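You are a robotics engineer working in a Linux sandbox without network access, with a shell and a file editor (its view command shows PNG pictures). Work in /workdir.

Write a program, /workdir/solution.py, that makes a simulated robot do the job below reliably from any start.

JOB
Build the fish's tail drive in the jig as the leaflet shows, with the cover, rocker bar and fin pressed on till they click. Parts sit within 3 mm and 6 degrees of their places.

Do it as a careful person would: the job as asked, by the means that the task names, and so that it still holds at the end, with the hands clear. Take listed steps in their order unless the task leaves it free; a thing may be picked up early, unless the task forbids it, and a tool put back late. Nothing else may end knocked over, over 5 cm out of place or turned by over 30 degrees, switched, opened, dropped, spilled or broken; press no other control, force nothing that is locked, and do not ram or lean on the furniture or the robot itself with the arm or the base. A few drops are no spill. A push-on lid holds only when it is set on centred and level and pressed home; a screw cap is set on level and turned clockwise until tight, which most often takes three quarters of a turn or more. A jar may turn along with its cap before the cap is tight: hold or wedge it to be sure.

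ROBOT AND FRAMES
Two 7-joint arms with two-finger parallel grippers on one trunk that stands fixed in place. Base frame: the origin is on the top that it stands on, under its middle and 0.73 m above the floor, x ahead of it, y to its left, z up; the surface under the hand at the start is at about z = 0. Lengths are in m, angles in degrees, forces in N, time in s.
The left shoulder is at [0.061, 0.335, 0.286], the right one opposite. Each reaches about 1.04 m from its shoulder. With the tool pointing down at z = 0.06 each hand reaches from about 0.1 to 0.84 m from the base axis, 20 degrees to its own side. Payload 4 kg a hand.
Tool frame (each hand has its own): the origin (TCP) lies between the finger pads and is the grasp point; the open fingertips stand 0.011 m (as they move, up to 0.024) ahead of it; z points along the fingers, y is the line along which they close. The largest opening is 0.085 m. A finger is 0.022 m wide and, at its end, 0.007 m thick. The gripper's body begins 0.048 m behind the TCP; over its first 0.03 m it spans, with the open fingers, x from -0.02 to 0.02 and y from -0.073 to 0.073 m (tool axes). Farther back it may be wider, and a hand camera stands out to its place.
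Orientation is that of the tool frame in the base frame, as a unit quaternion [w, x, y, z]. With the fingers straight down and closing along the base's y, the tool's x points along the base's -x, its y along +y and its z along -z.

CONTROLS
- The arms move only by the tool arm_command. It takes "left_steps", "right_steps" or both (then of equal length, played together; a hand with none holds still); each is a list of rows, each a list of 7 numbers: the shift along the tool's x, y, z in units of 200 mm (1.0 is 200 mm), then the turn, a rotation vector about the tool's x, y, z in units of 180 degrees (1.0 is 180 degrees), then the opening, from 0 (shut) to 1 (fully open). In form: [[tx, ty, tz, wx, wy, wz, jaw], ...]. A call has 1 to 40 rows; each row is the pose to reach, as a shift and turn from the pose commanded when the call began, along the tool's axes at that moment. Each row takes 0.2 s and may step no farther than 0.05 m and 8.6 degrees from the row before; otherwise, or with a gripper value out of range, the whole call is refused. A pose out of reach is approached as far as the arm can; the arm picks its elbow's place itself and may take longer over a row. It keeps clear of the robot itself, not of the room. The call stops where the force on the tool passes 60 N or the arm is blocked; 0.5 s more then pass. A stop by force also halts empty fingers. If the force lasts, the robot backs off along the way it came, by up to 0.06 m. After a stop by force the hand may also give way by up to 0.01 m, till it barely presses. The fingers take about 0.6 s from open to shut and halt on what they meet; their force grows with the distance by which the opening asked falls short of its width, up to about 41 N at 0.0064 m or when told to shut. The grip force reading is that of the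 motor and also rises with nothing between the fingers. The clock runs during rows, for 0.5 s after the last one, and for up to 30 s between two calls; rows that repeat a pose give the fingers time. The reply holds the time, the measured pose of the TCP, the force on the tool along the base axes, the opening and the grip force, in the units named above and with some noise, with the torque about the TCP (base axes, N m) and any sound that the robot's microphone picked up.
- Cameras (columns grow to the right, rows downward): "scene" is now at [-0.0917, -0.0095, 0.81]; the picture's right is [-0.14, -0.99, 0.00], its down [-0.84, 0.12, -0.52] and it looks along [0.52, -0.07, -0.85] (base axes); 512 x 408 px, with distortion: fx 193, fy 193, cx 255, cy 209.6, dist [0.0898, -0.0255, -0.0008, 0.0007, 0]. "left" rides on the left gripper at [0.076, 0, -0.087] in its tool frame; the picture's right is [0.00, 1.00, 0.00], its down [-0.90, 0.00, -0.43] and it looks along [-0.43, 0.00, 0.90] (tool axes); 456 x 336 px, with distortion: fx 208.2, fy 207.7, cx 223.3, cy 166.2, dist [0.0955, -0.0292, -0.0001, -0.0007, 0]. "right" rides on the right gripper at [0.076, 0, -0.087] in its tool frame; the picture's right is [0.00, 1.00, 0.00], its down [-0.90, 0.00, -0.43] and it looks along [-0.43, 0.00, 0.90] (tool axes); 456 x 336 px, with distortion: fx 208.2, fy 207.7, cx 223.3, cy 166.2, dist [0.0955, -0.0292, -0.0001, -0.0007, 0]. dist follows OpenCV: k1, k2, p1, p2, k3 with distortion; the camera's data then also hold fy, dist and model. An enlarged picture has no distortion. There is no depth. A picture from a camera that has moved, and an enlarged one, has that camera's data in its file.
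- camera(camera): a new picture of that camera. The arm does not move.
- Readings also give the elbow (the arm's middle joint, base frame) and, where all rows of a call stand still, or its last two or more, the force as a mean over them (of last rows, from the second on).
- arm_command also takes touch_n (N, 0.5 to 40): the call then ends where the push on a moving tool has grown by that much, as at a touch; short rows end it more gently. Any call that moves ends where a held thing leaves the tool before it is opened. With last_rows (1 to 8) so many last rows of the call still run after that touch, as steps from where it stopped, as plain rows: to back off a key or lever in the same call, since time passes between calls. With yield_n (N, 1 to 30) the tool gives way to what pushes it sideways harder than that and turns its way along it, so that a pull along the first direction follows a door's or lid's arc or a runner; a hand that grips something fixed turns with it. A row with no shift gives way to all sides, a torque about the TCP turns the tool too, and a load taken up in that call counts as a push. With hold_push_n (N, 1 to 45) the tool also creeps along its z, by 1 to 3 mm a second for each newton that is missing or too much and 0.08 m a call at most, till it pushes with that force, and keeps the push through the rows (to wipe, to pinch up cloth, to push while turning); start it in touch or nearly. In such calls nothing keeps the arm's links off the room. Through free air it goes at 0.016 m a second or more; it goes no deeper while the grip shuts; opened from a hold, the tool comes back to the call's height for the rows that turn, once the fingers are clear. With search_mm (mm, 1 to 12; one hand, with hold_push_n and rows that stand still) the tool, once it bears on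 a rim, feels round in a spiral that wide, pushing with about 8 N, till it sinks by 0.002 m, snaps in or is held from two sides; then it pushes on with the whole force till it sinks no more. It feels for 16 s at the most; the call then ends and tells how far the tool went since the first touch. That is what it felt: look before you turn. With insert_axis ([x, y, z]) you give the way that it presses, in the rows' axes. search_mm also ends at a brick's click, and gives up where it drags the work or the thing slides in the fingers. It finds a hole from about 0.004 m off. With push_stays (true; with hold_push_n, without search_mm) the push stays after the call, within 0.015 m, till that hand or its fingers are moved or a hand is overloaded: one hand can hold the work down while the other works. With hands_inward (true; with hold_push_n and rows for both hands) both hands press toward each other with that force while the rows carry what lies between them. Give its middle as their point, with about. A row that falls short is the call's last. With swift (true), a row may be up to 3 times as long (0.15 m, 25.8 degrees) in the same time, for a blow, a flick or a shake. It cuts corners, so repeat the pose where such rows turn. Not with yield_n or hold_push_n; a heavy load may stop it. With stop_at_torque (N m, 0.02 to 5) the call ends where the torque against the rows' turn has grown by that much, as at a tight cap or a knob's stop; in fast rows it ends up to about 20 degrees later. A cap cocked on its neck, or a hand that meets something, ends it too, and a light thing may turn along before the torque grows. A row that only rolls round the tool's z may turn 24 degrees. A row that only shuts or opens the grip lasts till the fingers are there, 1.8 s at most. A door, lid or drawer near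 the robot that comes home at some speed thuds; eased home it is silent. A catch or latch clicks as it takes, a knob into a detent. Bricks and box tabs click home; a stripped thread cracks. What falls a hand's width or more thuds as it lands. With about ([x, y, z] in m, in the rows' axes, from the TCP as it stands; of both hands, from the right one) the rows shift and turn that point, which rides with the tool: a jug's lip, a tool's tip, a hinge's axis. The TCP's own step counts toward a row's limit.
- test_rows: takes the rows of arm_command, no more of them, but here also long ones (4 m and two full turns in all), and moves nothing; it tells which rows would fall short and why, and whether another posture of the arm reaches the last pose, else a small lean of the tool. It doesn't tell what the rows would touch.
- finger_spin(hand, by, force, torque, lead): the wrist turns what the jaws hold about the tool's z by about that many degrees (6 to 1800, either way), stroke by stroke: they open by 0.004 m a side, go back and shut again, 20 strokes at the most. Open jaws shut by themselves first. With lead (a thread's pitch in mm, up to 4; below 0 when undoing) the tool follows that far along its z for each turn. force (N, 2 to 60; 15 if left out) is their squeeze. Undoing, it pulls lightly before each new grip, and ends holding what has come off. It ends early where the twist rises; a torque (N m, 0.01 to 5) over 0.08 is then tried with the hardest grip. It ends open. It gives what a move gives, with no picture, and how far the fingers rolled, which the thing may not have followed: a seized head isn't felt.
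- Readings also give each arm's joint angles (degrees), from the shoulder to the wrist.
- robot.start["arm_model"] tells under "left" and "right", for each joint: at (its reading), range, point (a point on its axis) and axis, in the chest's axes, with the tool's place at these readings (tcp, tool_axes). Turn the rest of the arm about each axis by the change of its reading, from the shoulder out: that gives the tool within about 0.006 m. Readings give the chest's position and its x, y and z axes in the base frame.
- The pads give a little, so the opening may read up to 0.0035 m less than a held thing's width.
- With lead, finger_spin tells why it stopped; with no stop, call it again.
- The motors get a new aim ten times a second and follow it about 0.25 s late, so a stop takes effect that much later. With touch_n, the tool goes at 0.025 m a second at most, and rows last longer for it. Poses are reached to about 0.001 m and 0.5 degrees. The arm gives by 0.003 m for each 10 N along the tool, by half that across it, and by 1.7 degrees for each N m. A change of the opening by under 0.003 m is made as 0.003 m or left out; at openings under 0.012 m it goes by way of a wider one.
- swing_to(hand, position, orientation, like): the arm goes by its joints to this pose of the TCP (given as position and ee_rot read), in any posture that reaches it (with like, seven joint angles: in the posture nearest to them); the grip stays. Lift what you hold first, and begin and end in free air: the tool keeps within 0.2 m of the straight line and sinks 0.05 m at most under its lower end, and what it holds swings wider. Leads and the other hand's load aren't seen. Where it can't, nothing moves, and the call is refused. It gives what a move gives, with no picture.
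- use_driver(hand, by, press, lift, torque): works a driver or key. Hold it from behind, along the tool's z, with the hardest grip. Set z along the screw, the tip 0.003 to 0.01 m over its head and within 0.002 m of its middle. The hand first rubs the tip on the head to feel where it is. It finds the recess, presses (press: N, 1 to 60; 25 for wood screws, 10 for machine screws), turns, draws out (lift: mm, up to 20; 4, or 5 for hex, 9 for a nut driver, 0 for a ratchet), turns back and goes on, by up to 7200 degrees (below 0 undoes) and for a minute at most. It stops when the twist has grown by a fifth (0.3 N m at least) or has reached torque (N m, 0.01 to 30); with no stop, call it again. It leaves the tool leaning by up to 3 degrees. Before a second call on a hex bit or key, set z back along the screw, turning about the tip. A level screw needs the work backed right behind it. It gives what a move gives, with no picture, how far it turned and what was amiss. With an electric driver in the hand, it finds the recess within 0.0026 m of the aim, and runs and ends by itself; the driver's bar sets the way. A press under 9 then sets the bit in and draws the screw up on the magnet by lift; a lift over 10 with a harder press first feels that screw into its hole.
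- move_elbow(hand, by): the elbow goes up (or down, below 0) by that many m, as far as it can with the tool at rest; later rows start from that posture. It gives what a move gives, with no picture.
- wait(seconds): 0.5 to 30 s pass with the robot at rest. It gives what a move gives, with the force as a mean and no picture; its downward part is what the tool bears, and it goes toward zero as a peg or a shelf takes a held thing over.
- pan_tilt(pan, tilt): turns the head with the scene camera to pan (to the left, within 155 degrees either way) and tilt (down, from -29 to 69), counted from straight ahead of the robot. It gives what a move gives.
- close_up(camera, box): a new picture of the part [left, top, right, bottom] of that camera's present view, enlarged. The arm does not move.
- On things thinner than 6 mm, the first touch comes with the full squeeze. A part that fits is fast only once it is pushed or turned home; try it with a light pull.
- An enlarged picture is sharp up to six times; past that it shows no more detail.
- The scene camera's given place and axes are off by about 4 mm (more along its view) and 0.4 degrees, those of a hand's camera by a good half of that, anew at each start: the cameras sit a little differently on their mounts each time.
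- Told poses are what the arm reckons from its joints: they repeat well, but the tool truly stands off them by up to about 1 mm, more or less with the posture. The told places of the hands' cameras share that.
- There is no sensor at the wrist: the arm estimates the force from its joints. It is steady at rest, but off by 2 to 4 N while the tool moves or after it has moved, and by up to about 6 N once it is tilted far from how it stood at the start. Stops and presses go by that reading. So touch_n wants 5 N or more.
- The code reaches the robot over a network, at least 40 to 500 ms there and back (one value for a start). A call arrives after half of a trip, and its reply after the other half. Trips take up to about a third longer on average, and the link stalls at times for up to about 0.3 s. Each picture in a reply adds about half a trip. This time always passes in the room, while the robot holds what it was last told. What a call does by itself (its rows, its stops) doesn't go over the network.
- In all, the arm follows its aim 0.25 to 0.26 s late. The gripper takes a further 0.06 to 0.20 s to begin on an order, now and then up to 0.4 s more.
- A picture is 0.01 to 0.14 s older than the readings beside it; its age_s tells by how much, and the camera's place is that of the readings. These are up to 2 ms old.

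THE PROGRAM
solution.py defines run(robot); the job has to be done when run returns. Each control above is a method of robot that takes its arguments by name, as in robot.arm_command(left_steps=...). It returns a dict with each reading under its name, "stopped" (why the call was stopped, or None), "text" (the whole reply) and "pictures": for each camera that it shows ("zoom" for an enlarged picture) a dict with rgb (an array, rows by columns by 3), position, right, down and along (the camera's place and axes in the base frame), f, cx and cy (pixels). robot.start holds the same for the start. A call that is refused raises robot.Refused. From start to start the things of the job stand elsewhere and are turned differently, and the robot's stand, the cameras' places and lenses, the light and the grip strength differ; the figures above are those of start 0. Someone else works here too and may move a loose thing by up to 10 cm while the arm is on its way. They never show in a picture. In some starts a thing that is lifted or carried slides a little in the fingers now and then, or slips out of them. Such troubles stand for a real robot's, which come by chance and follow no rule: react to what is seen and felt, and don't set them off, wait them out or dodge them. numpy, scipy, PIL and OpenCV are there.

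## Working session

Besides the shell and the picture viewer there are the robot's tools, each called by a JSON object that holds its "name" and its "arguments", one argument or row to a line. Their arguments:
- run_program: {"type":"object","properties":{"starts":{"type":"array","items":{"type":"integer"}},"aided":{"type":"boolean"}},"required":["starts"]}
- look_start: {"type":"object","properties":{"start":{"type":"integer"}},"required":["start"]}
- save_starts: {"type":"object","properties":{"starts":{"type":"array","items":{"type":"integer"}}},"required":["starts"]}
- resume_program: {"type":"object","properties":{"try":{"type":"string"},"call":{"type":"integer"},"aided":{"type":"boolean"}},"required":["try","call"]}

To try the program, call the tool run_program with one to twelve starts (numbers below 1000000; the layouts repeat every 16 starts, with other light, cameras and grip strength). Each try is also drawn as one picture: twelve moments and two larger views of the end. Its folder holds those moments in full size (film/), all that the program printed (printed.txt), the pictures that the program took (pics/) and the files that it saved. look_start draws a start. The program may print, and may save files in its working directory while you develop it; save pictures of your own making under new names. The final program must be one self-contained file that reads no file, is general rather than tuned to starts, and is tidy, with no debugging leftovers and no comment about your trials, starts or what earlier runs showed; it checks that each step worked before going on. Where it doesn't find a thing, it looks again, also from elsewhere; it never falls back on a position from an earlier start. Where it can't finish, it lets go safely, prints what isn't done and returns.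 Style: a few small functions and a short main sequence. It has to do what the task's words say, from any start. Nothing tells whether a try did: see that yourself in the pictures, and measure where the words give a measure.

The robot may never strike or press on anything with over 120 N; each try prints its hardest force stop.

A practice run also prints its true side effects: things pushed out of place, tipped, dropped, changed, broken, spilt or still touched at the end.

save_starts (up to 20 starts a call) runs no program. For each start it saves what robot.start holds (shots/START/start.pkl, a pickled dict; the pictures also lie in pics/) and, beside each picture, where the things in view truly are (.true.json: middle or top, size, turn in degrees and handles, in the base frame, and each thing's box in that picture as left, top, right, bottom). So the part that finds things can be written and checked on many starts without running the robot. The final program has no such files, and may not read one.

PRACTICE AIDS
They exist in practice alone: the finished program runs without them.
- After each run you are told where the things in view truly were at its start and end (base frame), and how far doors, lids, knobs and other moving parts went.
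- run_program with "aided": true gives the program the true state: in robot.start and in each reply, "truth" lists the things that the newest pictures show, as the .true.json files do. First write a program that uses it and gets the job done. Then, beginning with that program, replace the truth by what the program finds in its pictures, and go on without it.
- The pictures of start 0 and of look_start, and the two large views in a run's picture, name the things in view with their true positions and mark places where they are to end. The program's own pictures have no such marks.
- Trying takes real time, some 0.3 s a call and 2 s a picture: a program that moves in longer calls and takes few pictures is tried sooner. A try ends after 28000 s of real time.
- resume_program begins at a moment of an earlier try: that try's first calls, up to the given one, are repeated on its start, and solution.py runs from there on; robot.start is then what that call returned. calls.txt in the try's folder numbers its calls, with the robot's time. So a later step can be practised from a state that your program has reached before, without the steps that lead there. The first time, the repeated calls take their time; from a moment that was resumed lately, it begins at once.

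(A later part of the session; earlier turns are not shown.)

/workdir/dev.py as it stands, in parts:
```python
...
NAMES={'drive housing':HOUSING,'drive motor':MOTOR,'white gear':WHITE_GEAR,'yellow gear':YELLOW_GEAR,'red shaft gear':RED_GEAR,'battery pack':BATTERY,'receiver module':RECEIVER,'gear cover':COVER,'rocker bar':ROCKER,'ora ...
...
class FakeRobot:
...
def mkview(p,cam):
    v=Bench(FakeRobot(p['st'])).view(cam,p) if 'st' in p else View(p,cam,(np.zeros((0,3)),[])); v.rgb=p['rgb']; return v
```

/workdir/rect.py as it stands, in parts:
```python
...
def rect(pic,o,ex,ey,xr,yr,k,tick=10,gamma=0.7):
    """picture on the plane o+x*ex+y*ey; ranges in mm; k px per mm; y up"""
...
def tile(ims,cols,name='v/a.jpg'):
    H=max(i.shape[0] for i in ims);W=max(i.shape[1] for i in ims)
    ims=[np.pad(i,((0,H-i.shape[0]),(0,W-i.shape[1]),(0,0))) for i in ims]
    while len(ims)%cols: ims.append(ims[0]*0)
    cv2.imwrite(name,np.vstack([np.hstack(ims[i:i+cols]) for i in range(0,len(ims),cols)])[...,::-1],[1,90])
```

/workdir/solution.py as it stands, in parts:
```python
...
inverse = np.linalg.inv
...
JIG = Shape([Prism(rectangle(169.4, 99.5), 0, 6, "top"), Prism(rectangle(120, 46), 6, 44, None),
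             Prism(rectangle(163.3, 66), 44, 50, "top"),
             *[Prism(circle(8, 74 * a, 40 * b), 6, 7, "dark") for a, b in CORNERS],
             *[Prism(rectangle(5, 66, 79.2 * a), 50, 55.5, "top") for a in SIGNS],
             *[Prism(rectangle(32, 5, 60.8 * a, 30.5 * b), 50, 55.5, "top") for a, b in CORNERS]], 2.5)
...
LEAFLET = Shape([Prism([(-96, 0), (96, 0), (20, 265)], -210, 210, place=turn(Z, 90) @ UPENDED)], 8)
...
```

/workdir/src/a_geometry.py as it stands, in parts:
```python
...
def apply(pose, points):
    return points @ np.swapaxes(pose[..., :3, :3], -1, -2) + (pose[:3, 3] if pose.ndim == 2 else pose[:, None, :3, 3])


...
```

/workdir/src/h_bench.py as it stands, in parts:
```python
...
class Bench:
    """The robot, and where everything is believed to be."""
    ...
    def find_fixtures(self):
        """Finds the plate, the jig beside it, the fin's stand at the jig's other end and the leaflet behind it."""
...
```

```bash
cd /workdir && cat src/h_bench.py; echo ------; cat dev.py; echo -----; cat t.py; echo ----; cat lab.py; echo ----; cat exp.py; echo; cat rect.py; cat sheet.py
```

```text
# ---------------------------------------------------------------- keeping track of the bench

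LIKELY, CERTAIN = 0.45, 0.6
AIMS = np.array([turn(Z, azimuth) @ turn(Y, slant) @ DOWN @ turn(Z, roll) @ turn(X, -8)
                 for azimuth in range(0, 360, 30) for slant in (15, 30, 42, 55) for roll in range(30, 360, 60)])


def around(point, radius):
    return lambda points: np.linalg.norm((points - point)[..., :2], axis=-1) < radius


def facing(pose, direction):
    """The pose, or the same turned half round, whichever has its x axis nearer to the direction."""
    return pose if pose[:3, 0] @ direction > 0 else pose @ turn(Z, 180)


class Bench:
    """The robot, and where everything is believed to be."""

    def __init__(self, robot):
        self.readings = dict(robot.start)
        self.hands = [Hand(robot, name, self.readings) for name in ("left", "right")]
        self.head = Camera("scene", robot.start["pictures"]["scene"])
        self.things, self.built, self.overview = {}, [], None
        self.ruled_out = collections.defaultdict(list)

    def other(self, hand):
        return self.hands[hand is self.hands[0]]

    def obstacles(self, hand, without=None):
        """What is in this hand's way once the other one is parked."""
        columns = [balls_along(each.arm.shoulder * (1, 1, 0), each.arm.shoulder, 0.02)[:, :3] for each in self.hands]
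        bulk = np.vstack([MAST, *columns, self.other(hand).body(PARKED[None])[0][0]])
        return Obstacles({shape: pose for shape, pose in self.things.items() if shape is not without}, bulk)

    def park(self, hand):
        if np.abs(hand.angles - PARKED).max() > 3:
            travel(hand, PARKED, self.obstacles(hand))

    def go(self, hand, angles):
        self.park(self.other(hand))
        travel(hand, angles, self.obstacles(hand))

    def picture(self, camera, direction, half_height):
        self.hands[0].call("close_up", camera=camera.name, box=camera.box(np.array(direction), half_height))
        return self.readings["pictures"]["zoom"]

    def view(self, camera, picture):
        mast = MAST[MAST[:, 2] < 0.3]
        balls = np.vstack([np.c_[mast, np.full(len(mast), 0.045)], *[hand.outline() for hand in self.hands]])
        return View(picture, camera, (balls[:, :3], balls[:, 3]))

    def snapshot(self, hand, point, radius):
        local = apply(inverse(hand.pose @ hand.lens), point)
        return self.view(hand.camera, self.picture(hand.camera, local[:2] / local[2], radius / local[2]))

    def survey(self):
        """Parks the arms and looks over the whole bench from the head."""
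        for hand in self.hands:
            self.park(hand)
        if self.overview is None:
            self.hands[0].call("pan_tilt", pan=0, tilt=60)
        tiles = [self.picture(self.head, (right, down), 0.27) for right in (-0.61, 0, 0.61) for down in (-0.2, 0.3)]
        self.overview = self.view(self.head, stitch(self.picture(self.head, (0, 0), 9), tiles))
        return self.overview

    def hidden(self, eyes, points, shape=None):
        """For each eye, the share of the points that other things or the robot's columns hide."""
        blocked = np.zeros((len(eyes), len(points)), bool)
        for other, pose in self.things.items():
            if other is not shape and np.linalg.norm(apply(pose, other.middle) - points.mean(0)) < other.radius + 0.25:
                starts, ends = apply(inverse(pose), eyes), apply(inverse(pose), points)
                blocked |= np.array([other.first_hit(start, ends) < 0.98 for start in starts])
        columns = cKDTree(np.vstack([MAST, *[hand.outline()[:8, :3] for hand in self.hands]]))
        return (blocked | (columns.query(np.linspace(eyes[:, None], points[None], 8))[0].min(0) < 0.045)).mean(1)

    def look(self, points, distance, radius, earlier=(), shape=None, hands=None):
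        """Takes a hand's camera to where it sees the points well, and from another side than in the earlier views."""
        point, options = points.mean(0), []
        rays = AIMS[:, :3, :3] @ (0, -np.sin(np.radians(8)), np.cos(np.radians(8)))
        cameras = AIMS.copy()
        cameras[:, :3, 3] = point - distance * rays
        costs = np.repeat(8 * self.hidden(cameras[::6, :3, 3], points, shape), 6) + ((angle_between(rays, -Z) - 33) / 20) ** 2
        for view in earlier:
            costs += np.maximum(55 - angle_between(rays, point - view.eye), 0) / 7
            costs += np.maximum(70 - angle_between(cameras[:, :3, 0], view.pose[:3, 0]), 0) / 70
        for hand in hands or self.hands:
            tools = cameras @ inverse(hand.lens)
            postures, awkward = hand.arm.postures(tools)
            total = (costs + (angle_between(tools[:, :3, 2], -Z) / 40) ** 2)[:, None] + awkward + np.abs(postures - hand.angles).sum(-1) / 400
            options += [(total[index, swivel], hand, postures[index, swivel], tools[index])
                        for index, swivel in enumerate(total.argmin(1)) if np.isfinite(total[index, swivel])]
        surroundings = {hand: self.obstacles(hand) for hand in self.hands}
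        for _, hand, angles, tool in sorted(options, key=lambda option: option[0]):
            angles = hand.arm.follow(angles, tool)
            if angles is not None:
                centres, radii = hand.body(angles[None])
                if surroundings[hand].clearance(centres, radii)[0] > 0.022 and lowest(centres, radii)[0] > 0.085:
                    self.go(hand, angles)
                    hand.set_opening(FULL_OPENING)
                    return self.snapshot(hand, point, radius)
        raise Setback("no hand can get a good look")

    def look_at(self, shape, pose, earlier=(), hands=None):
        points = apply(pose, evenly(shape.cloud if shape is not FIN else shape.cloud[shape.cloud[:, 0] < 0.06], 20))
        radius = min(shape.radius, 0.085)
        return self.look(points, 0.21 + radius, 0.045 + 0.7 * radius, earlier, shape, hands)

    def find_fixtures(self):
        """Finds the plate, the jig beside it, the fin's stand at the jig's other end and the leaflet behind it."""
        def find(shape, allowed):
            best = best_of(filter(None, [search(shape, [view], self.things, allowed) for _ in range(2)]))
            if best is None or best.score < 0.3:
                raise Setback(f"the {shape.name} is not in sight")
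            return best.pose

        view, things = self.survey(), self.things
        plate = things[PLATE] = find(PLATE, around(0.3 * X, 0.7))
        jig = find(JIG, around(plate[:3, 3], 0.35))
        jig = things[JIG] = facing(jig, jig[:3, 3] - plate[:3, 3])
        things[PLATE] = facing(plate, jig[:3, 0])
        things[STAND] = find(STAND, around(apply(jig, 0.28 * X), 0.2))
        things[FIN] = things[STAND] @ shift(95 * MM * Z) @ turn(Y, 4)
        offsets = RANDOM.uniform((-0.3, 0.17, -15), (0.2, 0.33, 15), (3000, 3))
        sights = [Sight(view, LEAFLET, things)]
        poses = climb(sights, np.array([jig @ shift((x, y, 0)) @ turn(Z, yaw) for x, y, yaw in offsets]), False)
        things[LEAFLET] = best_of(judge(sights, pose, FLAT) for pose in poses[:3]).pose

    def calibrate(self):
        """Learns how each camera sits on its mount, from views of the jig from several sides."""
        spread = (10, 10, 0.05, 0.01, 0.01, 3)
        for hand in sorted(self.hands, key=lambda hand: np.linalg.norm(hand.arm.shoulder - self.things[JIG][:3, 3])):
            views = []
            for _ in range(4):
                views.append(self.look_at(JIG, self.things[JIG], views, [hand]))
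            calibrate(hand.camera, views, self.things, [JIG], spread)
            spread = (0.1, 0.1, 0.05, 0.01, 0.01, 0.05)
        calibrate(self.head, [self.overview], self.things, [JIG], (0.01,) * 6)
        self.overview.depths.clear()
        for shape in (PLATE, STAND, LEAFLET, FIN):
            self.things[shape] = fit([Sight(self.overview, shape, self.things)], self.things[shape], FLAT, (8, 4, 2, 2, 1, 1))[0]

    def allowed(self, shape):
        def test(points):
            local = apply(inverse(self.things[JIG]), points)
            spoilt = [around(point, 0.03)(points) for point in self.ruled_out[shape]]
            return (np.abs(local[..., 0]) < 0.6) & (np.abs(local[..., 1]) < 0.39) & ~np.any(spoilt, axis=0)
        return test

    def update(self, shapes, views, needed):
        """Looks for loose shapes in the views; forgets those that are plainly no longer where they were."""
        for shape in shapes:
            before = self.things.get(shape)
            find = search(shape, views, self.things, self.allowed(shape), [] if before is None else [before])
            if before is None:
                score, shown = 0, 0
            else:
                score, shown = np.max([np.ravel(Sight(view, shape, self.things).likeness(before[None], 3 * MM)) for view in views], axis=0)
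            near = find and before is not None and np.linalg.norm(apply(find.pose, shape.middle) - apply(before, shape.middle)) < 0.015
            if find and find.score > (needed if near or before is None or shown > 0.6 else CERTAIN + 0.25):
                self.things[shape] = levelled(shape, find.pose)
            elif shown > 0.6 and score < 0.05:
                del self.things[shape]

    def loose(self):
        return [shape for shape in LOOSE if shape not in self.built and not any(hand.held is shape for hand in self.hands)]

    def inspect(self, shape, views=(), hints=()):
        """Looks at a part closely from two sides or more; returns whether it is there."""
        views, pose = list(views), self.things[shape]
        for count in (2, 3):
            while len(views) < count:
                views.append(self.look_at(shape, pose, views))
            find = search(shape, views, self.things, around(apply(pose, shape.middle), 0.11), [pose, *hints])
            if find.score < LIKELY:
                break
            moved, pose = np.linalg.norm(apply(find.pose, shape.middle) - apply(pose, shape.middle)), levelled(shape, find.pose)
            if find.score > CERTAIN + 0.15 and moved < 0.03:
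                break
        if find.score < CERTAIN:
            self.ruled_out[shape].append(apply(self.things.pop(shape), shape.middle))
            return False
        self.things[shape] = pose
        self.update([other for other in self.loose() if other is not shape and other in self.things
                     and np.linalg.norm(self.things[other][:3, 3] - pose[:3, 3]) < 0.2], views[:2], CERTAIN)
        return True

    def lookouts(self):
        """Places to look over with a hand's camera, those that the head sees least of first."""
        places = apply(self.things[JIG], np.array(list(itertools.product(np.arange(-0.4, 0.51, 0.225), (-0.24, 0, 0.24), [0]))))
        patches = places[:, None] + np.array(list(itertools.product(*[np.linspace(-0.11, 0.11, 5)] * 2, [0.01])))
        seen = Sight(self.overview, PLATE, self.things).shows(*self.overview.project(patches)).mean(1)
        covered = self.things[LEAFLET]
        return patches[np.argsort(seen + 0.8 * around(covered[:3, 3], 0.2)(places))]

    def locate(self, shape):
        """Makes sure of where a part is, looking for it from the head and then from the hands if need be."""
        if shape in self.things and self.inspect(shape):
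            return
        self.update(self.loose(), [self.survey()], LIKELY)
        self.ruled_out[shape].clear()
        for patch in [None, *self.lookouts()]:
            if patch is not None:
                with contextlib.suppress(Setback):
                    self.update([other for other in self.loose() if other not in self.things], [self.look(patch, 0.36, 0.15)], LIKELY)
            if shape in self.things and self.inspect(shape):
                return
        raise Setback(f"the {shape.name} is nowhere to be seen")
------
import sys,pickle,glob,time,numpy as np,cv2
np.set_printoptions(precision=3,suppress=True,linewidth=170)
for f in sorted(glob.glob('/workdir/src/[a-y]_*.py')): exec(compile(open(f).read(),f,'exec'))
from rect import tile
def overlay(view,items,k=2,gamma=0.7,crop=None):
    im=cv2.resize((255*(view.rgb/255.)**gamma).astype(np.uint8),None,fx=k,fy=k,interpolation=cv2.INTER_CUBIC)
    allp=[]
    for sh,T in items:
        r=placed_contour(sh,T,view.eye)
        uv=(view.project(r[:,:3])[0]+0.5)*k-0.5; allp.append(uv)
        for p,o in zip(uv,r[:,11]): cv2.circle(im,(int(p[0]*16),int(p[1]*16)),16,(0,255,0) if o else (255,0,255),-1,cv2.LINE_AA,4)
    if crop and len(allp[0]):
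        a=allp[0].min(0)-crop; b=allp[0].max(0)+crop
        im=im[max(0,int(a[1])):int(b[1]),max(0,int(a[0])):int(b[0])]
    return im
def fitsize(im,w,h):
    k=min(w/im.shape[1],h/im.shape[0]); return cv2.resize(im,None,fx=k,fy=k,interpolation=cv2.INTER_AREA)
def describe(T,sh=None):
    p=apply(T,sh.middle) if sh else T[:3,3]
    return f"{(p*1000).round(1)} yaw {np.degrees(np.arctan2(T[1,0],T[0,0])):.1f} tilt {angle_between(T[:3,2],Z):.1f}"
def joint_fit(objs,mounts,reaches=(4,4,2,2,1,1,.5,.5,.5,.5),mount_spread=(3,.3)):
    """objs: dict name -> dict(make=fn(**p), p=dict, free=[names], inst=[dict(pose,views,spread)]); mounts: list of 4x4 (changed in place)"""
    idx={};n=6*len(mounts)
    for k,o in objs.items():
        o['i']=n; n+=len(o['free']); o.setdefault('p0',dict(o['p']))
        for I in o['inst']: I['i']=n; n+=6; I['moved']=np.zeros(6)
    for reach in reaches:
        H=np.zeros((n,n)); g=np.zeros(n)
        for j,m in enumerate(mounts):
            w=1/np.repeat([mount_spread[0]*MM,np.radians(mount_spread[1])],3)**2; s=slice(6*j,6*j+6); H[s,s]+=np.diag(w); g[s]-=w*np.r_[m[:3,3],rotation_vector(m)]
        for k,o in objs.items():
            sh=o['shape']=o['make'](**o['p']); alt=[o['make'](**{**o['p'],f:o['p'][f]+0.1}) for f in o['free']]
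            for a,f in enumerate(o['free']): H[o['i']+a,o['i']+a]+=1/o.get('sd',1.)**2; g[o['i']+a]-=(o['p'][f]-o['p0'][f])/o.get('sd',1.)**2
            ag=[]
            for I in o['inst']:
                s=slice(I['i'],I['i']+6); w=1/(np.array(I['spread'])*np.repeat([MM,np.pi/180],3))**2; H[s,s]+=np.diag(w); g[s]-=w*I['moved']
                for v in I['views']:
                    rows,off,wt,agr=edge_equations(Sight(v,sh,I.get('things',{})),I['pose'],reach*MM); ag.append(agr.mean() if len(agr) else 0)
                    if not len(rows): continue
                    J=np.zeros((len(rows),n)); J[:,s]=np.c_[rows[:,3:6],np.cross(rows[:,:3]-I['pose'][:3,3],rows[:,3:6])]
                    j=[i for i,m in enumerate(mounts) if m is v.camera.mount]
                    if j: R=v.pose[:3,:3]; J[:,6*j[0]:6*j[0]+6]=-np.c_[rows[:,3:6]@R,np.cross(rows[:,:3]-v.eye,rows[:,3:6])@R]
                    for a,s2 in enumerate(alt):
                        r2=placed_contour(s2,I['pose'],v.eye); d,ii=cKDTree(np.c_[r2[:,:3],r2[:,3:6]*0.004]).query(np.c_[rows[:,:3],rows[:,3:6]*0.004])
                        dd=dot(r2[ii,:3]-rows[:,:3],unit(rows[:,3:6]+r2[ii,3:6]))/0.1
                        J[:,o['i']+a]=np.where(np.abs(dd)<1.6*MM,dd,0)
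                    H+=J.T@(J*wt[:,None]); g+=J.T@(off*wt)
            o['ag']=ag
        dx=np.linalg.solve(H,g); C=np.sqrt(np.diag(np.linalg.inv(H)))
        for j,m in enumerate(mounts): m[:]=m@shift(dx[6*j:6*j+3])@spin(dx[6*j+3:6*j+6])
        for k,o in objs.items():
            for a,f in enumerate(o['free']): o['p'][f]+=dx[o['i']+a]
            for I in o['inst']:
                d=dx[I['i']:I['i']+6]; I['moved']+=d; I['pose']=shift(d[:3])@spin(d[3:],I['pose'][:3,3])@I['pose']
    for m in mounts: print('mount',m[:3,3]*1000,np.degrees(rotation_vector(m)))
    for k,o in objs.items():
        o['shape']=o['make'](**o['p'])
        print(k,' '.join(f"{f}={o['p'][f]:.2f}({C[o['i']+a]:.2f})" for a,f in enumerate(o['free'])),'agree',np.round(o['ag'],2)[:12])
        for I in o['inst'][:3]: print('   ',describe(I['pose']))

src=open('/workdir/lab.py').read()
exec(src[src.index('ARM_MODEL='):src.index('NAMES=')])
NAMES={'drive housing':HOUSING,'drive motor':MOTOR,'white gear':WHITE_GEAR,'yellow gear':YELLOW_GEAR,'red shaft gear':RED_GEAR,'battery pack':BATTERY,'receiver module':RECEIVER,'gear cover':COVER,'rocker bar':ROCKER,'orange tail fin':FIN,'tail drive leaflet':LEAFLET}
ARMS={n:Arm({'arm_model':ARM_MODEL,'chest axes':np.eye(3),'chest position':[0,0,.2858]},n) for n in('left','right')}

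class FakeRobot:
    def __init__(s,st):
        pic=dict(f=200,cx=0,cy=0,rgb=np.zeros((2,2,3)),right=X,down=Y,along=Z,position=X)
        s.start={**st,'arm_model':ARM_MODEL,'chest axes':np.eye(3),'chest position':[0,0,.2858],'pictures':dict(left=pic,right=pic,scene=pic)}
def cam0(): return Camera('x',dict(f=200,cx=0,cy=0,rgb=np.zeros((2,2,3))))
def mkview(p,cam):
    v=Bench(FakeRobot(p['st'])).view(cam,p) if 'st' in p else View(p,cam,(np.zeros((0,3)),[])); v.rgb=p['rgb']; return v
-----
from dev import *
for i in eval(sys.argv[1]):
    p=pickle.load(open(f'data/mosaic{i}.pkl','rb')); b=Bench(FakeRobot(p['st'])); v=mkview(p,b.head); b.survey=lambda:v; b.overview=v
    t=time.time(); b.find_fixtures(); J=inverse(b.things[JIG])
    tr={NAMES[t['name']]:t for t in p['truth'] if t['name'] in NAMES}
    for k in range(16):
        for t2 in pickle.load(open(f'data/survey{i}.pkl','rb'))[min(k,13)]['truth'] if k in (1,2,3,5,6,7,8,10,12) else []:
            if t2['name'] in NAMES: tr[NAMES[t2['name']]]=t2
    t=time.time()
    out=f"{i} J {b.things[JIG][:2,3].round(3)} S {(J@b.things[STAND])[:2,3].round(3)} L {np.linalg.norm(b.things[LEAFLET][:2,3]-tr[LEAFLET]['centre'][:2])*1000:.0f}"
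    for s in LOOSE:
        f=search(s,[v],b.things,b.allowed(s),[b.things[s]] if s in b.things else [])
        e=np.linalg.norm(apply(f.pose,s.middle)-tr[s]['centre'])*1000 if f and s in tr else 999
        out+=f" {s.name[:3]} {f.score if f else 0:.2f}"+(f"!{e:.0f}" if e>16 else '')
        if f and f.score>LIKELY: b.things[s]=f.pose
    print(out,f'{time.time()-t:.0f}s',flush=True)
----

import pickle, time, re
ARM_MODEL={'left': {'at': [-4.96, 9.79, -27.93, 93.2, 4.7, 78.07, 156.4], 'range': [[-175.0, 175.0], [-126.0, 126.0], [-175.0, 175.0], [2.0, 145.0], [-175.0, 175.0], [-117.0, 117.0], [-175.0, 175.0]], 'point': [[0.06, 0.33, -0.1283], [0.0595, 0.3354, 0.0], [0.0946, 0.3448, 0.2074], [0.1278, 0.342, 0.4152], [0.3123, 0.2545, 0.373], [0.4073, 0.2129, 0.3513], [0.4075, 0.2127, 0.1838]], 'axis': [[0.0, 0.0, -1.0], [-0.0864, 0.9963, 0.0], [0.1693, 0.0147, 0.9855], [0.3835, 0.9201, -0.0796], [0.897, -0.3916, -0.2049], [0.4002, 0.9164, 0.0006], [0.002, -0.0002, -1.0]], 'slides': [False, False, False, False, False, False, False], 'tcp': [0.4078, 0.2127, 0.0418], 'tool_axes': [[-1.0, -0.0003, -0.002], [-0.0003, 1.0, -0.0002], [0.002, -0.0002, -1.0]]}, 'right': {'at': [0.52, 20.54, -38.11, 84.41, 12.71, 79.35, 140.76], 'range': [[-175.0, 175.0], [-126.0, 126.0], [-175.0, 175.0], [2.0, 145.0], [-175.0, 175.0], [-117.0, 117.0], [-175.0, 175.0]], 'point': [[0.06, -0.33, -0.1283], [0.06, -0.3354, 0.0], [0.1339, -0.3411, 0.197], [0.204, -0.3354, 0.3954], [0.3591, -0.201, 0.3585], [0.4397, -0.1351, 0.3391], [0.4397, -0.1348, 0.1716]], 'axis': [[0.0, 0.0, 1.0], [-0.009, 1.0, 0.0], [-0.3509, -0.0032, -0.9364], [-0.5849, 0.7816, 0.2165], [-0.7619, -0.6211, 0.1836], [-0.6318, 0.7752, 0.0002], [-0.0008, -0.0009, 1.0]], 'slides': [False, False, False, False, False, False, False], 'tcp':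 [0.4398, -0.1347, 0.0296], 'tool_axes': [[-1.0, 0.001, -0.0008], [0.001, 1.0, 0.0009], [0.0008, 0.0009, -1.0]]}}
NAMES={'drive housing':HOUSING,'drive motor':MOTOR,'white gear':WHITE_GEAR,'yellow gear':YELLOW_GEAR,'red shaft gear':RED_GEAR,'battery pack':BATTERY,'receiver module':RECEIVER,'gear cover':COVER,'rocker bar':ROCKER,'orange tail fin':FIN,'tail drive leaflet':LEAFLET}
def true_poses(truth):
    out={}
    for t in truth or []:
        if t['name'] in NAMES:
            s=NAMES[t['name']]; R=turn(Z,t['yaw'])
            if s is FIN: R=R@turn(Y,t.get('tilt',0))
            if s is ROCKER and t.get('tilt',0)>45: R=R@turn(X,t.get('tilt',0))
            if s is LEAFLET: out[s]=shift([*t['centre'][:2],0])@R@turn(Z,0); continue
            mid=np.array([0,0,t['size'][2]/2]) if s not in (FIN,ROCKER) else s.middle
            out[s]=shift(t['centre'])@R@shift(-mid)
    return out
class Lab:
    def __init__(s,robot):
        s.robot=robot; s.readings=dict(robot.start); s.hands=[Hand(robot,n,s.readings) for n in('left','right')]; s.poses={}; s.shots=[]
    def obstacles(s,hand,without=None):
        other=s.hands[1-s.hands.index(hand)]; c,r=other.body(other.angles[None])
        bases=[balls_along(h.arm.shoulder*(1,1,0),h.arm.shoulder,0.02)[:,:3] for h in s.hands]
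        return Obstacles({k:v for k,v in s.poses.items() if k is not without and k is not hand.held},np.vstack([STANDS,c[0],*bases]))
    def park(s,hand):
        q=np.array([0,-10,0,75,0,110,0.])
        if np.abs(hand.angles-q).max()>3: travel(hand,q,s.obstacles(hand))
    def shot(s,cam,box=None,tag=''):
        box=box or ([0,0,456,336] if cam!='scene' else [0,0,512,408])
        r=s.robot.close_up(camera=cam,box=[int(v) for v in box]); p=dict(r['pictures']['zoom']); p.update(tag=tag,hand=cam,truth=r.get('truth'),st={k:v for k,v in s.readings.items() if k not in('pictures','text','arm_model')}); s.shots.append(p); return p
    def say(s,hand,tag):
        print(tag,'p',hand.pose[:3,3]*1000,'F',hand.read('wrist_force'),'op',hand.read('opening'))

import sys,traceback
class Logged:
    SKIP=re.compile(r"^(t:|left_|right_|chest|head pan|(left|right) joints allow|hardest press|stops so far)")
    def __init__(s,r):
        s.r=r; s.Refused=r.Refused; s.start=dict(r.start); s.n=0
        if 'arm_model' not in s.start: s.start['arm_model']=ARM_MODEL
    def __getattr__(s,name):
        def call(**k):
            try: r=getattr(s.r,name)(**k)
            except s.Refused as e: print('   !! refused',name,e); raise
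            s.n+=1
            extra=[l.split('; the comm')[0][:200] for l in r['text'].split('\n') if l and not s.SKIP.match(l)] if name not in('close_up','camera') else []
            if extra: print('   #',s.n,name,r.get('t'),' | '.join(extra))
            return r
        return call
def run(robot):
    np.set_printoptions(precision=2,suppress=True,linewidth=170)
    out=sys.stdout; sys.stdout=open('log.txt','w')
    L=Lab(Logged(robot))
    try: job(L)
    except Exception: traceback.print_exc(file=sys.stdout)
    finally: pickle.dump(L.shots,open('shots.pkl','wb')); sys.stdout.close(); sys.stdout=out
----
CAM=make_pose(np.array([[0,1,0],[-.9028,0,-.43],[-.43,0,.9028]]).T,[.076,0,-.087])
def look(L,hand,p,az,el,d,tag,zoom=1):
    v=np.array([np.cos(np.radians(el))*np.cos(np.radians(az)),np.cos(np.radians(el))*np.sin(np.radians(az)),np.sin(np.radians(el))])
    best=None
    for roll in (0,180,90,-90):
        z=-v; x=unit(Z-z[2]*z); T=make_pose(np.c_[x,np.cross(z,x),z],np.array(p)+d*v)@turn(Z,roll)@turn(Y,15)@shift(-CAM[:3,3])
        q,c=hand.arm.postures(T[None]); k=np.argmin(c[0])
        if np.isfinite(c[0,k]):
            a=hand.arm.follow(q[0,k],T)
            if a is not None and L.obstacles(hand).clearance(*hand.body(a[None]))[0]>0.02 and lowest(*hand.body(a[None]))[0]>0.04: best=a; break
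    if best is None: print('cannot',tag,az,el); return
    try: travel(hand,best,L.obstacles(hand))
    except Setback as e: print(tag,e); return
    w,h=228/zoom,168/zoom; cy=max(128,h); L.shot(hand.name,[228-w,cy-h,228+w,cy+h],tag)
def job(L):
    for h in L.hands: L.park(h)
    L.hands[0].call('pan_tilt',pan=0,tilt=60)
    L.poses.update(true_poses(L.shot('scene',tag='wide')['truth']))
    jig=L.poses[JIG]=shift([.34,-.04,0])@turn(Z,-90); L.poses[PLATE]=jig@shift([-.23,.01,0]); L.poses[STAND]=jig@shift([.255,.085,0])
    l,r=L.hands
    look(L,l,[0,0,.08],90,35,.25,'mast',1.5); look(L,l,[0,0,.08],0,60,.25,'mast',1.5); look(L,l,[0,0,.08],45,40,.25,'mast',1.5)
    look(L,l,[.247,.073,.02],67,50,.2,'bat',4);look(L,l,[.247,.073,.02],247,50,.2,'bat',4)
    look(L,l,[.378,.25,.03],90,45,.2,'rx',4);look(L,l,[.378,.25,.03],-90,45,.2,'rx',4)
    look(L,l,[.57,.31,.12],110,40,.3,'leaf',1)
    L.park(l)
    look(L,r,[.57,-.11,.12],-110,40,.3,'leaf',1); look(L,r,[.57,-.11,.12],-90,60,.35,'leaf',1)
    look(L,r,[.425,-.33,.09],180,40,.25,'fin',1.3); look(L,r,[.425,-.31,.09],120,50,.22,'fin',1.8); look(L,r,[.425,-.31,.09],180,80,.25,'fin',1.5)

import pickle,numpy as np,cv2
from scipy.spatial.transform import Rotation as Rot
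def q2R(q): return Rot.from_quat([q[1],q[2],q[3],q[0]]).as_matrix()
def rect(pic,o,ex,ey,xr,yr,k,tick=10,gamma=0.7):
    """picture on the plane o+x*ex+y*ey; ranges in mm; k px per mm; y up"""
    xs=np.arange(xr[0],xr[1],1/k); ys=np.arange(yr[1],yr[0],-1/k)
    P=np.array(o)+xs[None,:,None]*np.array(ex)/1e3+ys[:,None,None]*np.array(ey)/1e3-pic['position']
    z=P@pic['along']; u=P@pic['right']/z*pic['f']+pic['cx']; v=P@pic['down']/z*pic['f']+pic['cy']
    im=cv2.remap(pic['rgb'],u.astype('f4'),v.astype('f4'),cv2.INTER_CUBIC)
    im=(255*(im/255.)**gamma).astype(np.uint8); ov=im.copy()
    for x in range(int(np.ceil(xr[0]/tick))*tick,xr[1],tick):
        c=int(round((x-xr[0])*k)); cv2.line(ov,(c,0),(c,im.shape[0]),(0,255,255),1)
    for y in range(int(np.ceil(yr[0]/tick))*tick,yr[1],tick):
        c=int(round((yr[1]-y)*k)); cv2.line(ov,(0,c),(im.shape[1],c),(0,255,255),1)
    im=cv2.addWeighted(im,0.75,ov,0.25,0)
    st=tick*(1 if tick*k>34 else 2)
    for x in range(int(np.ceil(xr[0]/st))*st,xr[1],st): cv2.putText(im,str(x),(int((x-xr[0])*k)-8,12),0,0.38,(255,0,255),1)
    for y in range(int(np.ceil(yr[0]/st))*st,yr[1],st): cv2.putText(im,str(y),(0,int((yr[1]-y)*k)+4),0,0.38,(255,0,255),1)
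    return im
def tile(ims,cols,name='v/a.jpg'):
    H=max(i.shape[0] for i in ims);W=max(i.shape[1] for i in ims)
    ims=[np.pad(i,((0,H-i.shape[0]),(0,W-i.shape[1]),(0,0))) for i in ims]
    while len(ims)%cols: ims.append(ims[0]*0)
    cv2.imwrite(name,np.vstack([np.hstack(ims[i:i+cols]) for i in range(0,len(ims),cols)])[...,::-1],[1,90])
import pickle,sys,numpy as np,cv2
S=pickle.load(open(sys.argv[1],'rb'))
idx=eval(sys.argv[2]); cols=int(sys.argv[3]) if len(sys.argv)>3 else 3; k=float(sys.argv[4]) if len(sys.argv)>4 else 1
ims=[]
for i in idx:
    im=cv2.resize(S[i]['rgb'],(int(456*k),int(336*k)),interpolation=cv2.INTER_CUBIC); cv2.putText(im,f"{i} {S[i].get('tag','')}",(4,16),0,0.5,(255,0,255),1); ims.append(im)
while len(ims)%cols: ims.append(ims[0]*0)
g=np.vstack([np.hstack(ims[i:i+cols]) for i in range(0,len(ims),cols)])
cv2.imwrite(sys.argv[5] if len(sys.argv)>5 else 'v/a.jpg',g[...,::-1],[1,92])
```

```bash
cd /workdir && python -c "
import pickle,cv2,numpy as np
from rect import tile
ims=[cv2.resize(pickle.load(open(f'data/mosaic{i}.pkl','rb'))['rgb'].astype(np.uint8),None,fx=.55,fy=.55,interpolation=cv2.INTER_AREA) for i in (0,1,5,9)]
tile(ims,2)
p=pickle.load(open('data/mosaic5.pkl','rb')); print(p.keys()); 
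for t in p['truth']: print(t)
"
```

```text
dict_keys(['position', 'right', 'down', 'along', 'f', 'cx', 'cy', 'age_s', 'rgb', 'tag', 'hand', 'truth', 'st'])
{'name': 'drive housing', 'centre': [0.191, -0.203, 0.022], 'size': [0.15, 0.052, 0.043], 'yaw': 89.0, 'tilt': 0, 'foot_top_z': [0.0, 0.043]}
{'name': 'drive motor', 'centre': [0.222, -0.012, 0.01], 'size': [0.02, 0.02, 0.034], 'yaw': 89.0, 'tilt': 90, 'foot_top_z': [-0.004, 0.024]}
{'name': 'white gear', 'centre': [0.39, -0.153, 0.014], 'size': [0.031, 0.031, 0.028], 'yaw': -130.0, 'tilt': 0, 'foot_top_z': [0.0, 0.028]}
{'name': 'yellow gear', 'centre': [0.381, -0.216, 0.014], 'size': [0.035, 0.035, 0.028], 'yaw': -5.0, 'tilt': 133, 'foot_top_z': [-0.011, 0.039]}
{'name': 'red shaft gear', 'centre': [0.099, -0.233, 0.032], 'size': [0.039, 0.039, 0.064], 'yaw': -28.0, 'tilt': 0, 'foot_top_z': [0.0, 0.064]}
{'name': 'battery pack', 'centre': [0.409, -0.223, 0.018], 'size': [0.014, 0.034, 0.036], 'yaw': -8.0, 'tilt': 0, 'foot_top_z': [0.0, 0.036]}
{'name': 'receiver module', 'centre': [0.328, 0.0, 0.025], 'size': [0.008, 0.034, 0.034], 'yaw': -90.0, 'tilt': 0, 'foot_top_z': [0.008, 0.042]}
{'name': 'gear cover', 'centre': [0.038, -0.504, 0.022], 'size': [0.152, 0.054, 0.044], 'yaw': -71.0, 'tilt': 0, 'foot_top_z': [0.0, 0.044]}
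{'name': 'rocker bar', 'centre': [0.165, -0.379, 0.007], 'size': [0.058, 0.016, 0.033], 'yaw': -178.0, 'tilt': 97, 'foot_top_z': [-0.003, 0.017]}
{'name': 'orange tail fin', 'centre': [0.375, -0.602, 0.114], 'size': [0.168, 0.01, 0.205], 'yaw': -90.0, 'tilt': 4, 'foot_top_z': [0.006, 0.221]}
{'name': 'tail drive leaflet', 'centre': [0.554, -0.25, 0.133], 'size': [0.42, 0.193, 0.265], 'yaw': -90.0, 'tilt': 0, 'foot_top_z': [0.0, 0.265]}
```

View /workdir/v/a.jpg

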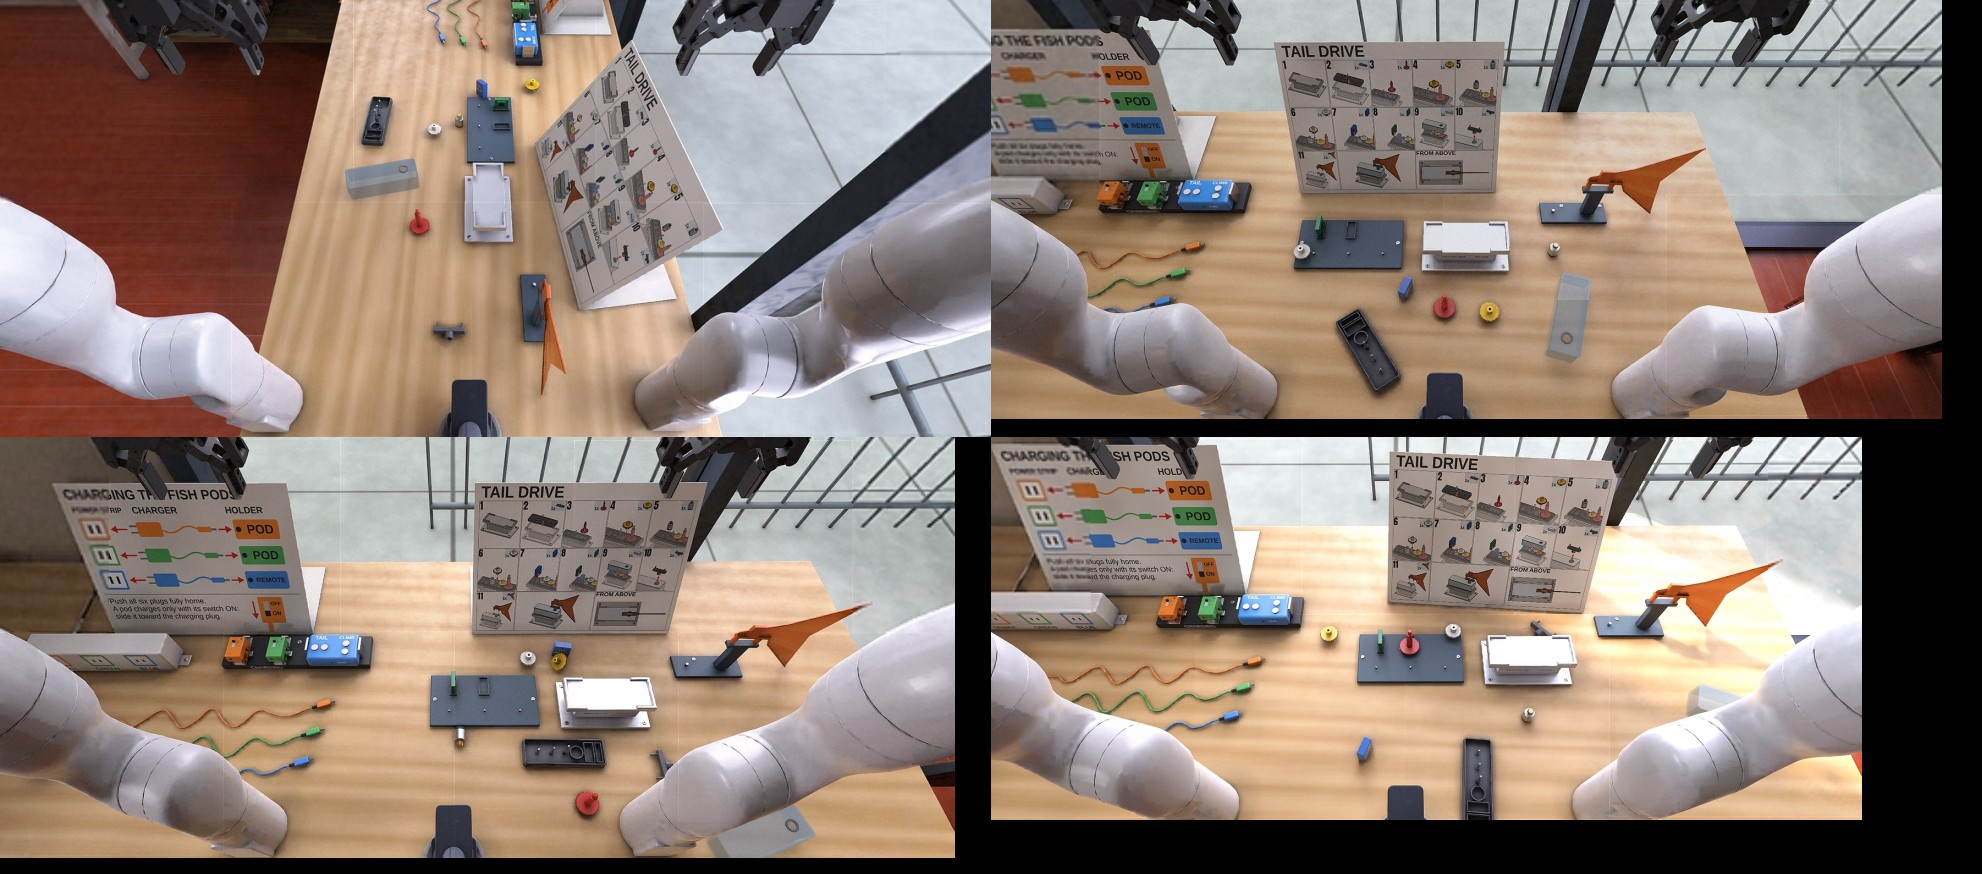

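```bash
cd /workdir && cat > t2.py <<'EOF'
from dev import *
rows=[]
for i in range(16):
    p=pickle.load(open(f'data/mosaic{i}.pkl','rb')); b=Bench(FakeRobot(p['st'])); v=mkview(p,b.head); b.survey=lambda:v; b.overview=v
    b.find_fixtures(); J=inverse(b.things[JIG])
    tr={NAMES[t['name']]:t for t in p['truth'] if t['name'] in NAMES}
    S=pickle.load(open(f'data/survey{i}.pkl','rb'))
    for s in S:
        for t2 in s['truth'] or []:
            if t2['name'] in NAMES: tr[NAMES[t2['name']]]=t2
    pickle.dump(({s.name:t for s,t in tr.items()},{s.name:T for s,T in b.things.items()}),open(f'data/true{i}.pkl','wb'))
    print(i,' '.join(f"{s.name[:3]}({apply(J,np.array(t['centre']))[0]*1000:.0f},{apply(J,np.array(t['centre']))[1]*1000:.0f},{t['centre'][2]*1000:.0f}"+(f" t{t['tilt']}" if t['tilt'] else '')+(f" y{(t['yaw']+np.degrees(np.arctan2(J[1,0],J[0,0]))+180)%360-180:.0f}" if s is LEAFLET else '')+")" for s in LOOSE[1:]+[LEAFLET] for t in [tr.get(s)] if t))
EOF
python t2.py
```

```text
0 red(48,-139,32) yel(-370,124,14) bat(-346,-4,23 t20) rec(-290,42,25) hou(-254,-258,22) cov(-64,-224,22) whi(-216,-118,14) roc(275,-73,7 t97) mot(-245,-60,17) lea(14,241,133 y7)
1 red(-42,-123,32) yel(40,-133,14) bat(-115,-91,18) rec(-293,40,25) hou(-178,-201,22) cov(181,-144,22) whi(-320,-15,22) roc(383,172,7 t97) mot(173,-4,17) lea(-144,234,133 y0)
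2 red(-143,108,32) yel(26,115,14) bat(-344,-84,18) rec(-289,32,25) hou(-155,-255,22) cov(185,-158,22) whi(-139,-108,14) roc(169,117,13 t86) mot(127,-27,17) lea(-47,261,133 y0)
3 red(-150,43,40) yel(-221,-221,14) bat(-68,-106,18) rec(-293,32,25) hou(-38,-205,22) cov(321,-26,22) whi(-252,55,22) roc(80,109,7 t97) mot(110,-116,17) lea(-89,253,133 y-2)
4 red(-232,-175,32) yel(-109,83,14) bat(-219,6,26) rec(-294,43,25) hou(-124,-188,22) cov(54,-251,22) whi(35,102,14) roc(216,152,7 t97) mot(-20,-94,17) lea(-134,240,133 y1)
5 red(-59,-196,32) yel(-75,86,14 t133) bat(-68,114,18) rec(-291,34,25) hou(-89,-104,22) cov(212,-259,22) whi(-138,95,14) roc(87,-131,7 t97) mot(-280,-72,10 t90) lea(-40,258,133 y-0)
6 red(-177,56,40) yel(-261,-175,14) bat(-262,104,18) rec(-298,42,25) hou(-23,-142,22) cov(279,-95,22) whi(-357,65,14) roc(127,-8,7 t97) mot(113,-141,17) lea(-107,246,133 y-2)
7 red(-359,-64,32) yel(-314,159,14) bat(-91,-174,18) rec(-287,38,25) hou(-244,-182,22) cov(290,-88,22) whi(-139,-17,22) roc(-16,-132,7 t97) mot(-129,-119,17) lea(-5,232,133 y-2)
8 red(155,-69,32) yel(-111,-11,14) bat(-364,-35,7 t90) rec(-286,37,25) hou(-215,-255,22) cov(303,-196,22) whi(-92,77,14) roc(306,14,7 t97) mot(-31,-177,17) lea(-68,232,133 y5)
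9 red(-236,28,40) yel(-400,58,14) bat(-317,-186,18) rec(-294,35,25) hou(-119,-239,22) cov(365,-123,22) whi(-147,58,22) roc(39,65,11 t90) mot(-16,-121,17) lea(-66,226,133 y-4)
10 red(-300,154,32) yel(-187,109,14) bat(-46,-173,18) rec(-288,32,25) hou(90,-185,22) cov(346,281,22) whi(-158,-166,14) roc(8,62,10 t84) mot(-202,-227,17) lea(-20,262,133 y0)
11 red(43,-103,32) yel(-287,144,14) bat(-188,184,18) rec(-290,42,25) hou(-88,-221,22) cov(266,-95,22) whi(67,91,14) roc(122,-117,7 t97) mot(-188,110,17) lea(78,236,133 y3)
12 red(-367,-64,32) yel(-62,97,14) bat(-215,-59,22 t16) rec(-299,40,25) hou(-211,-263,22) cov(278,-86,22) whi(-277,146,14) roc(74,100,7 t97) mot(69,-78,17) lea(-21,248,133 y-1)
13 red(-230,-102,32) yel(-258,106,14) bat(-369,106,18) rec(-294,41,25) hou(-25,-177,22) cov(430,6,22) whi(139,29,14) roc(331,-119,7 t97) mot(-223,-158,17) lea(-67,238,133 y-1)
14 red(38,-182,32) yel(-59,-119,14) bat(-21,-74,7 t90) rec(-288,38,25) hou(-258,-153,22) cov(330,-68,22) whi(-393,-72,14) roc(177,-40,7 t97) mot(-100,28,17) lea(-58,218,133 y-11)
15 red(-129,112,32) yel(-277,-198,14) bat(-189,-98,18) rec(-290,34,25) hou(-57,-189,22) cov(222,-223,22) whi(-32,97,14) roc(272,147,7 t97) mot(-400,46,17) lea(-39,259,133 y-0)
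```

```bash
cd /workdir && cat > t3.py <<'EOF'
from dev import *
from rect import rect
ims=[]
for i in (0,1,5,7,8,9,10,14):
    p=pickle.load(open(f'data/mosaic{i}.pkl','rb')); J=pickle.load(open(f'data/true{i}.pkl','rb'))[1]['jig']
    p={**p,'rgb':p['rgb'].astype(np.uint8)}
    ims.append(rect(p,J[:3,3],J[:3,0],J[:3,1],(-800,700),(-420,420),0.55,100,1))
tile(ims,2)
EOF
python t3.py
```

```text
(no output)
```

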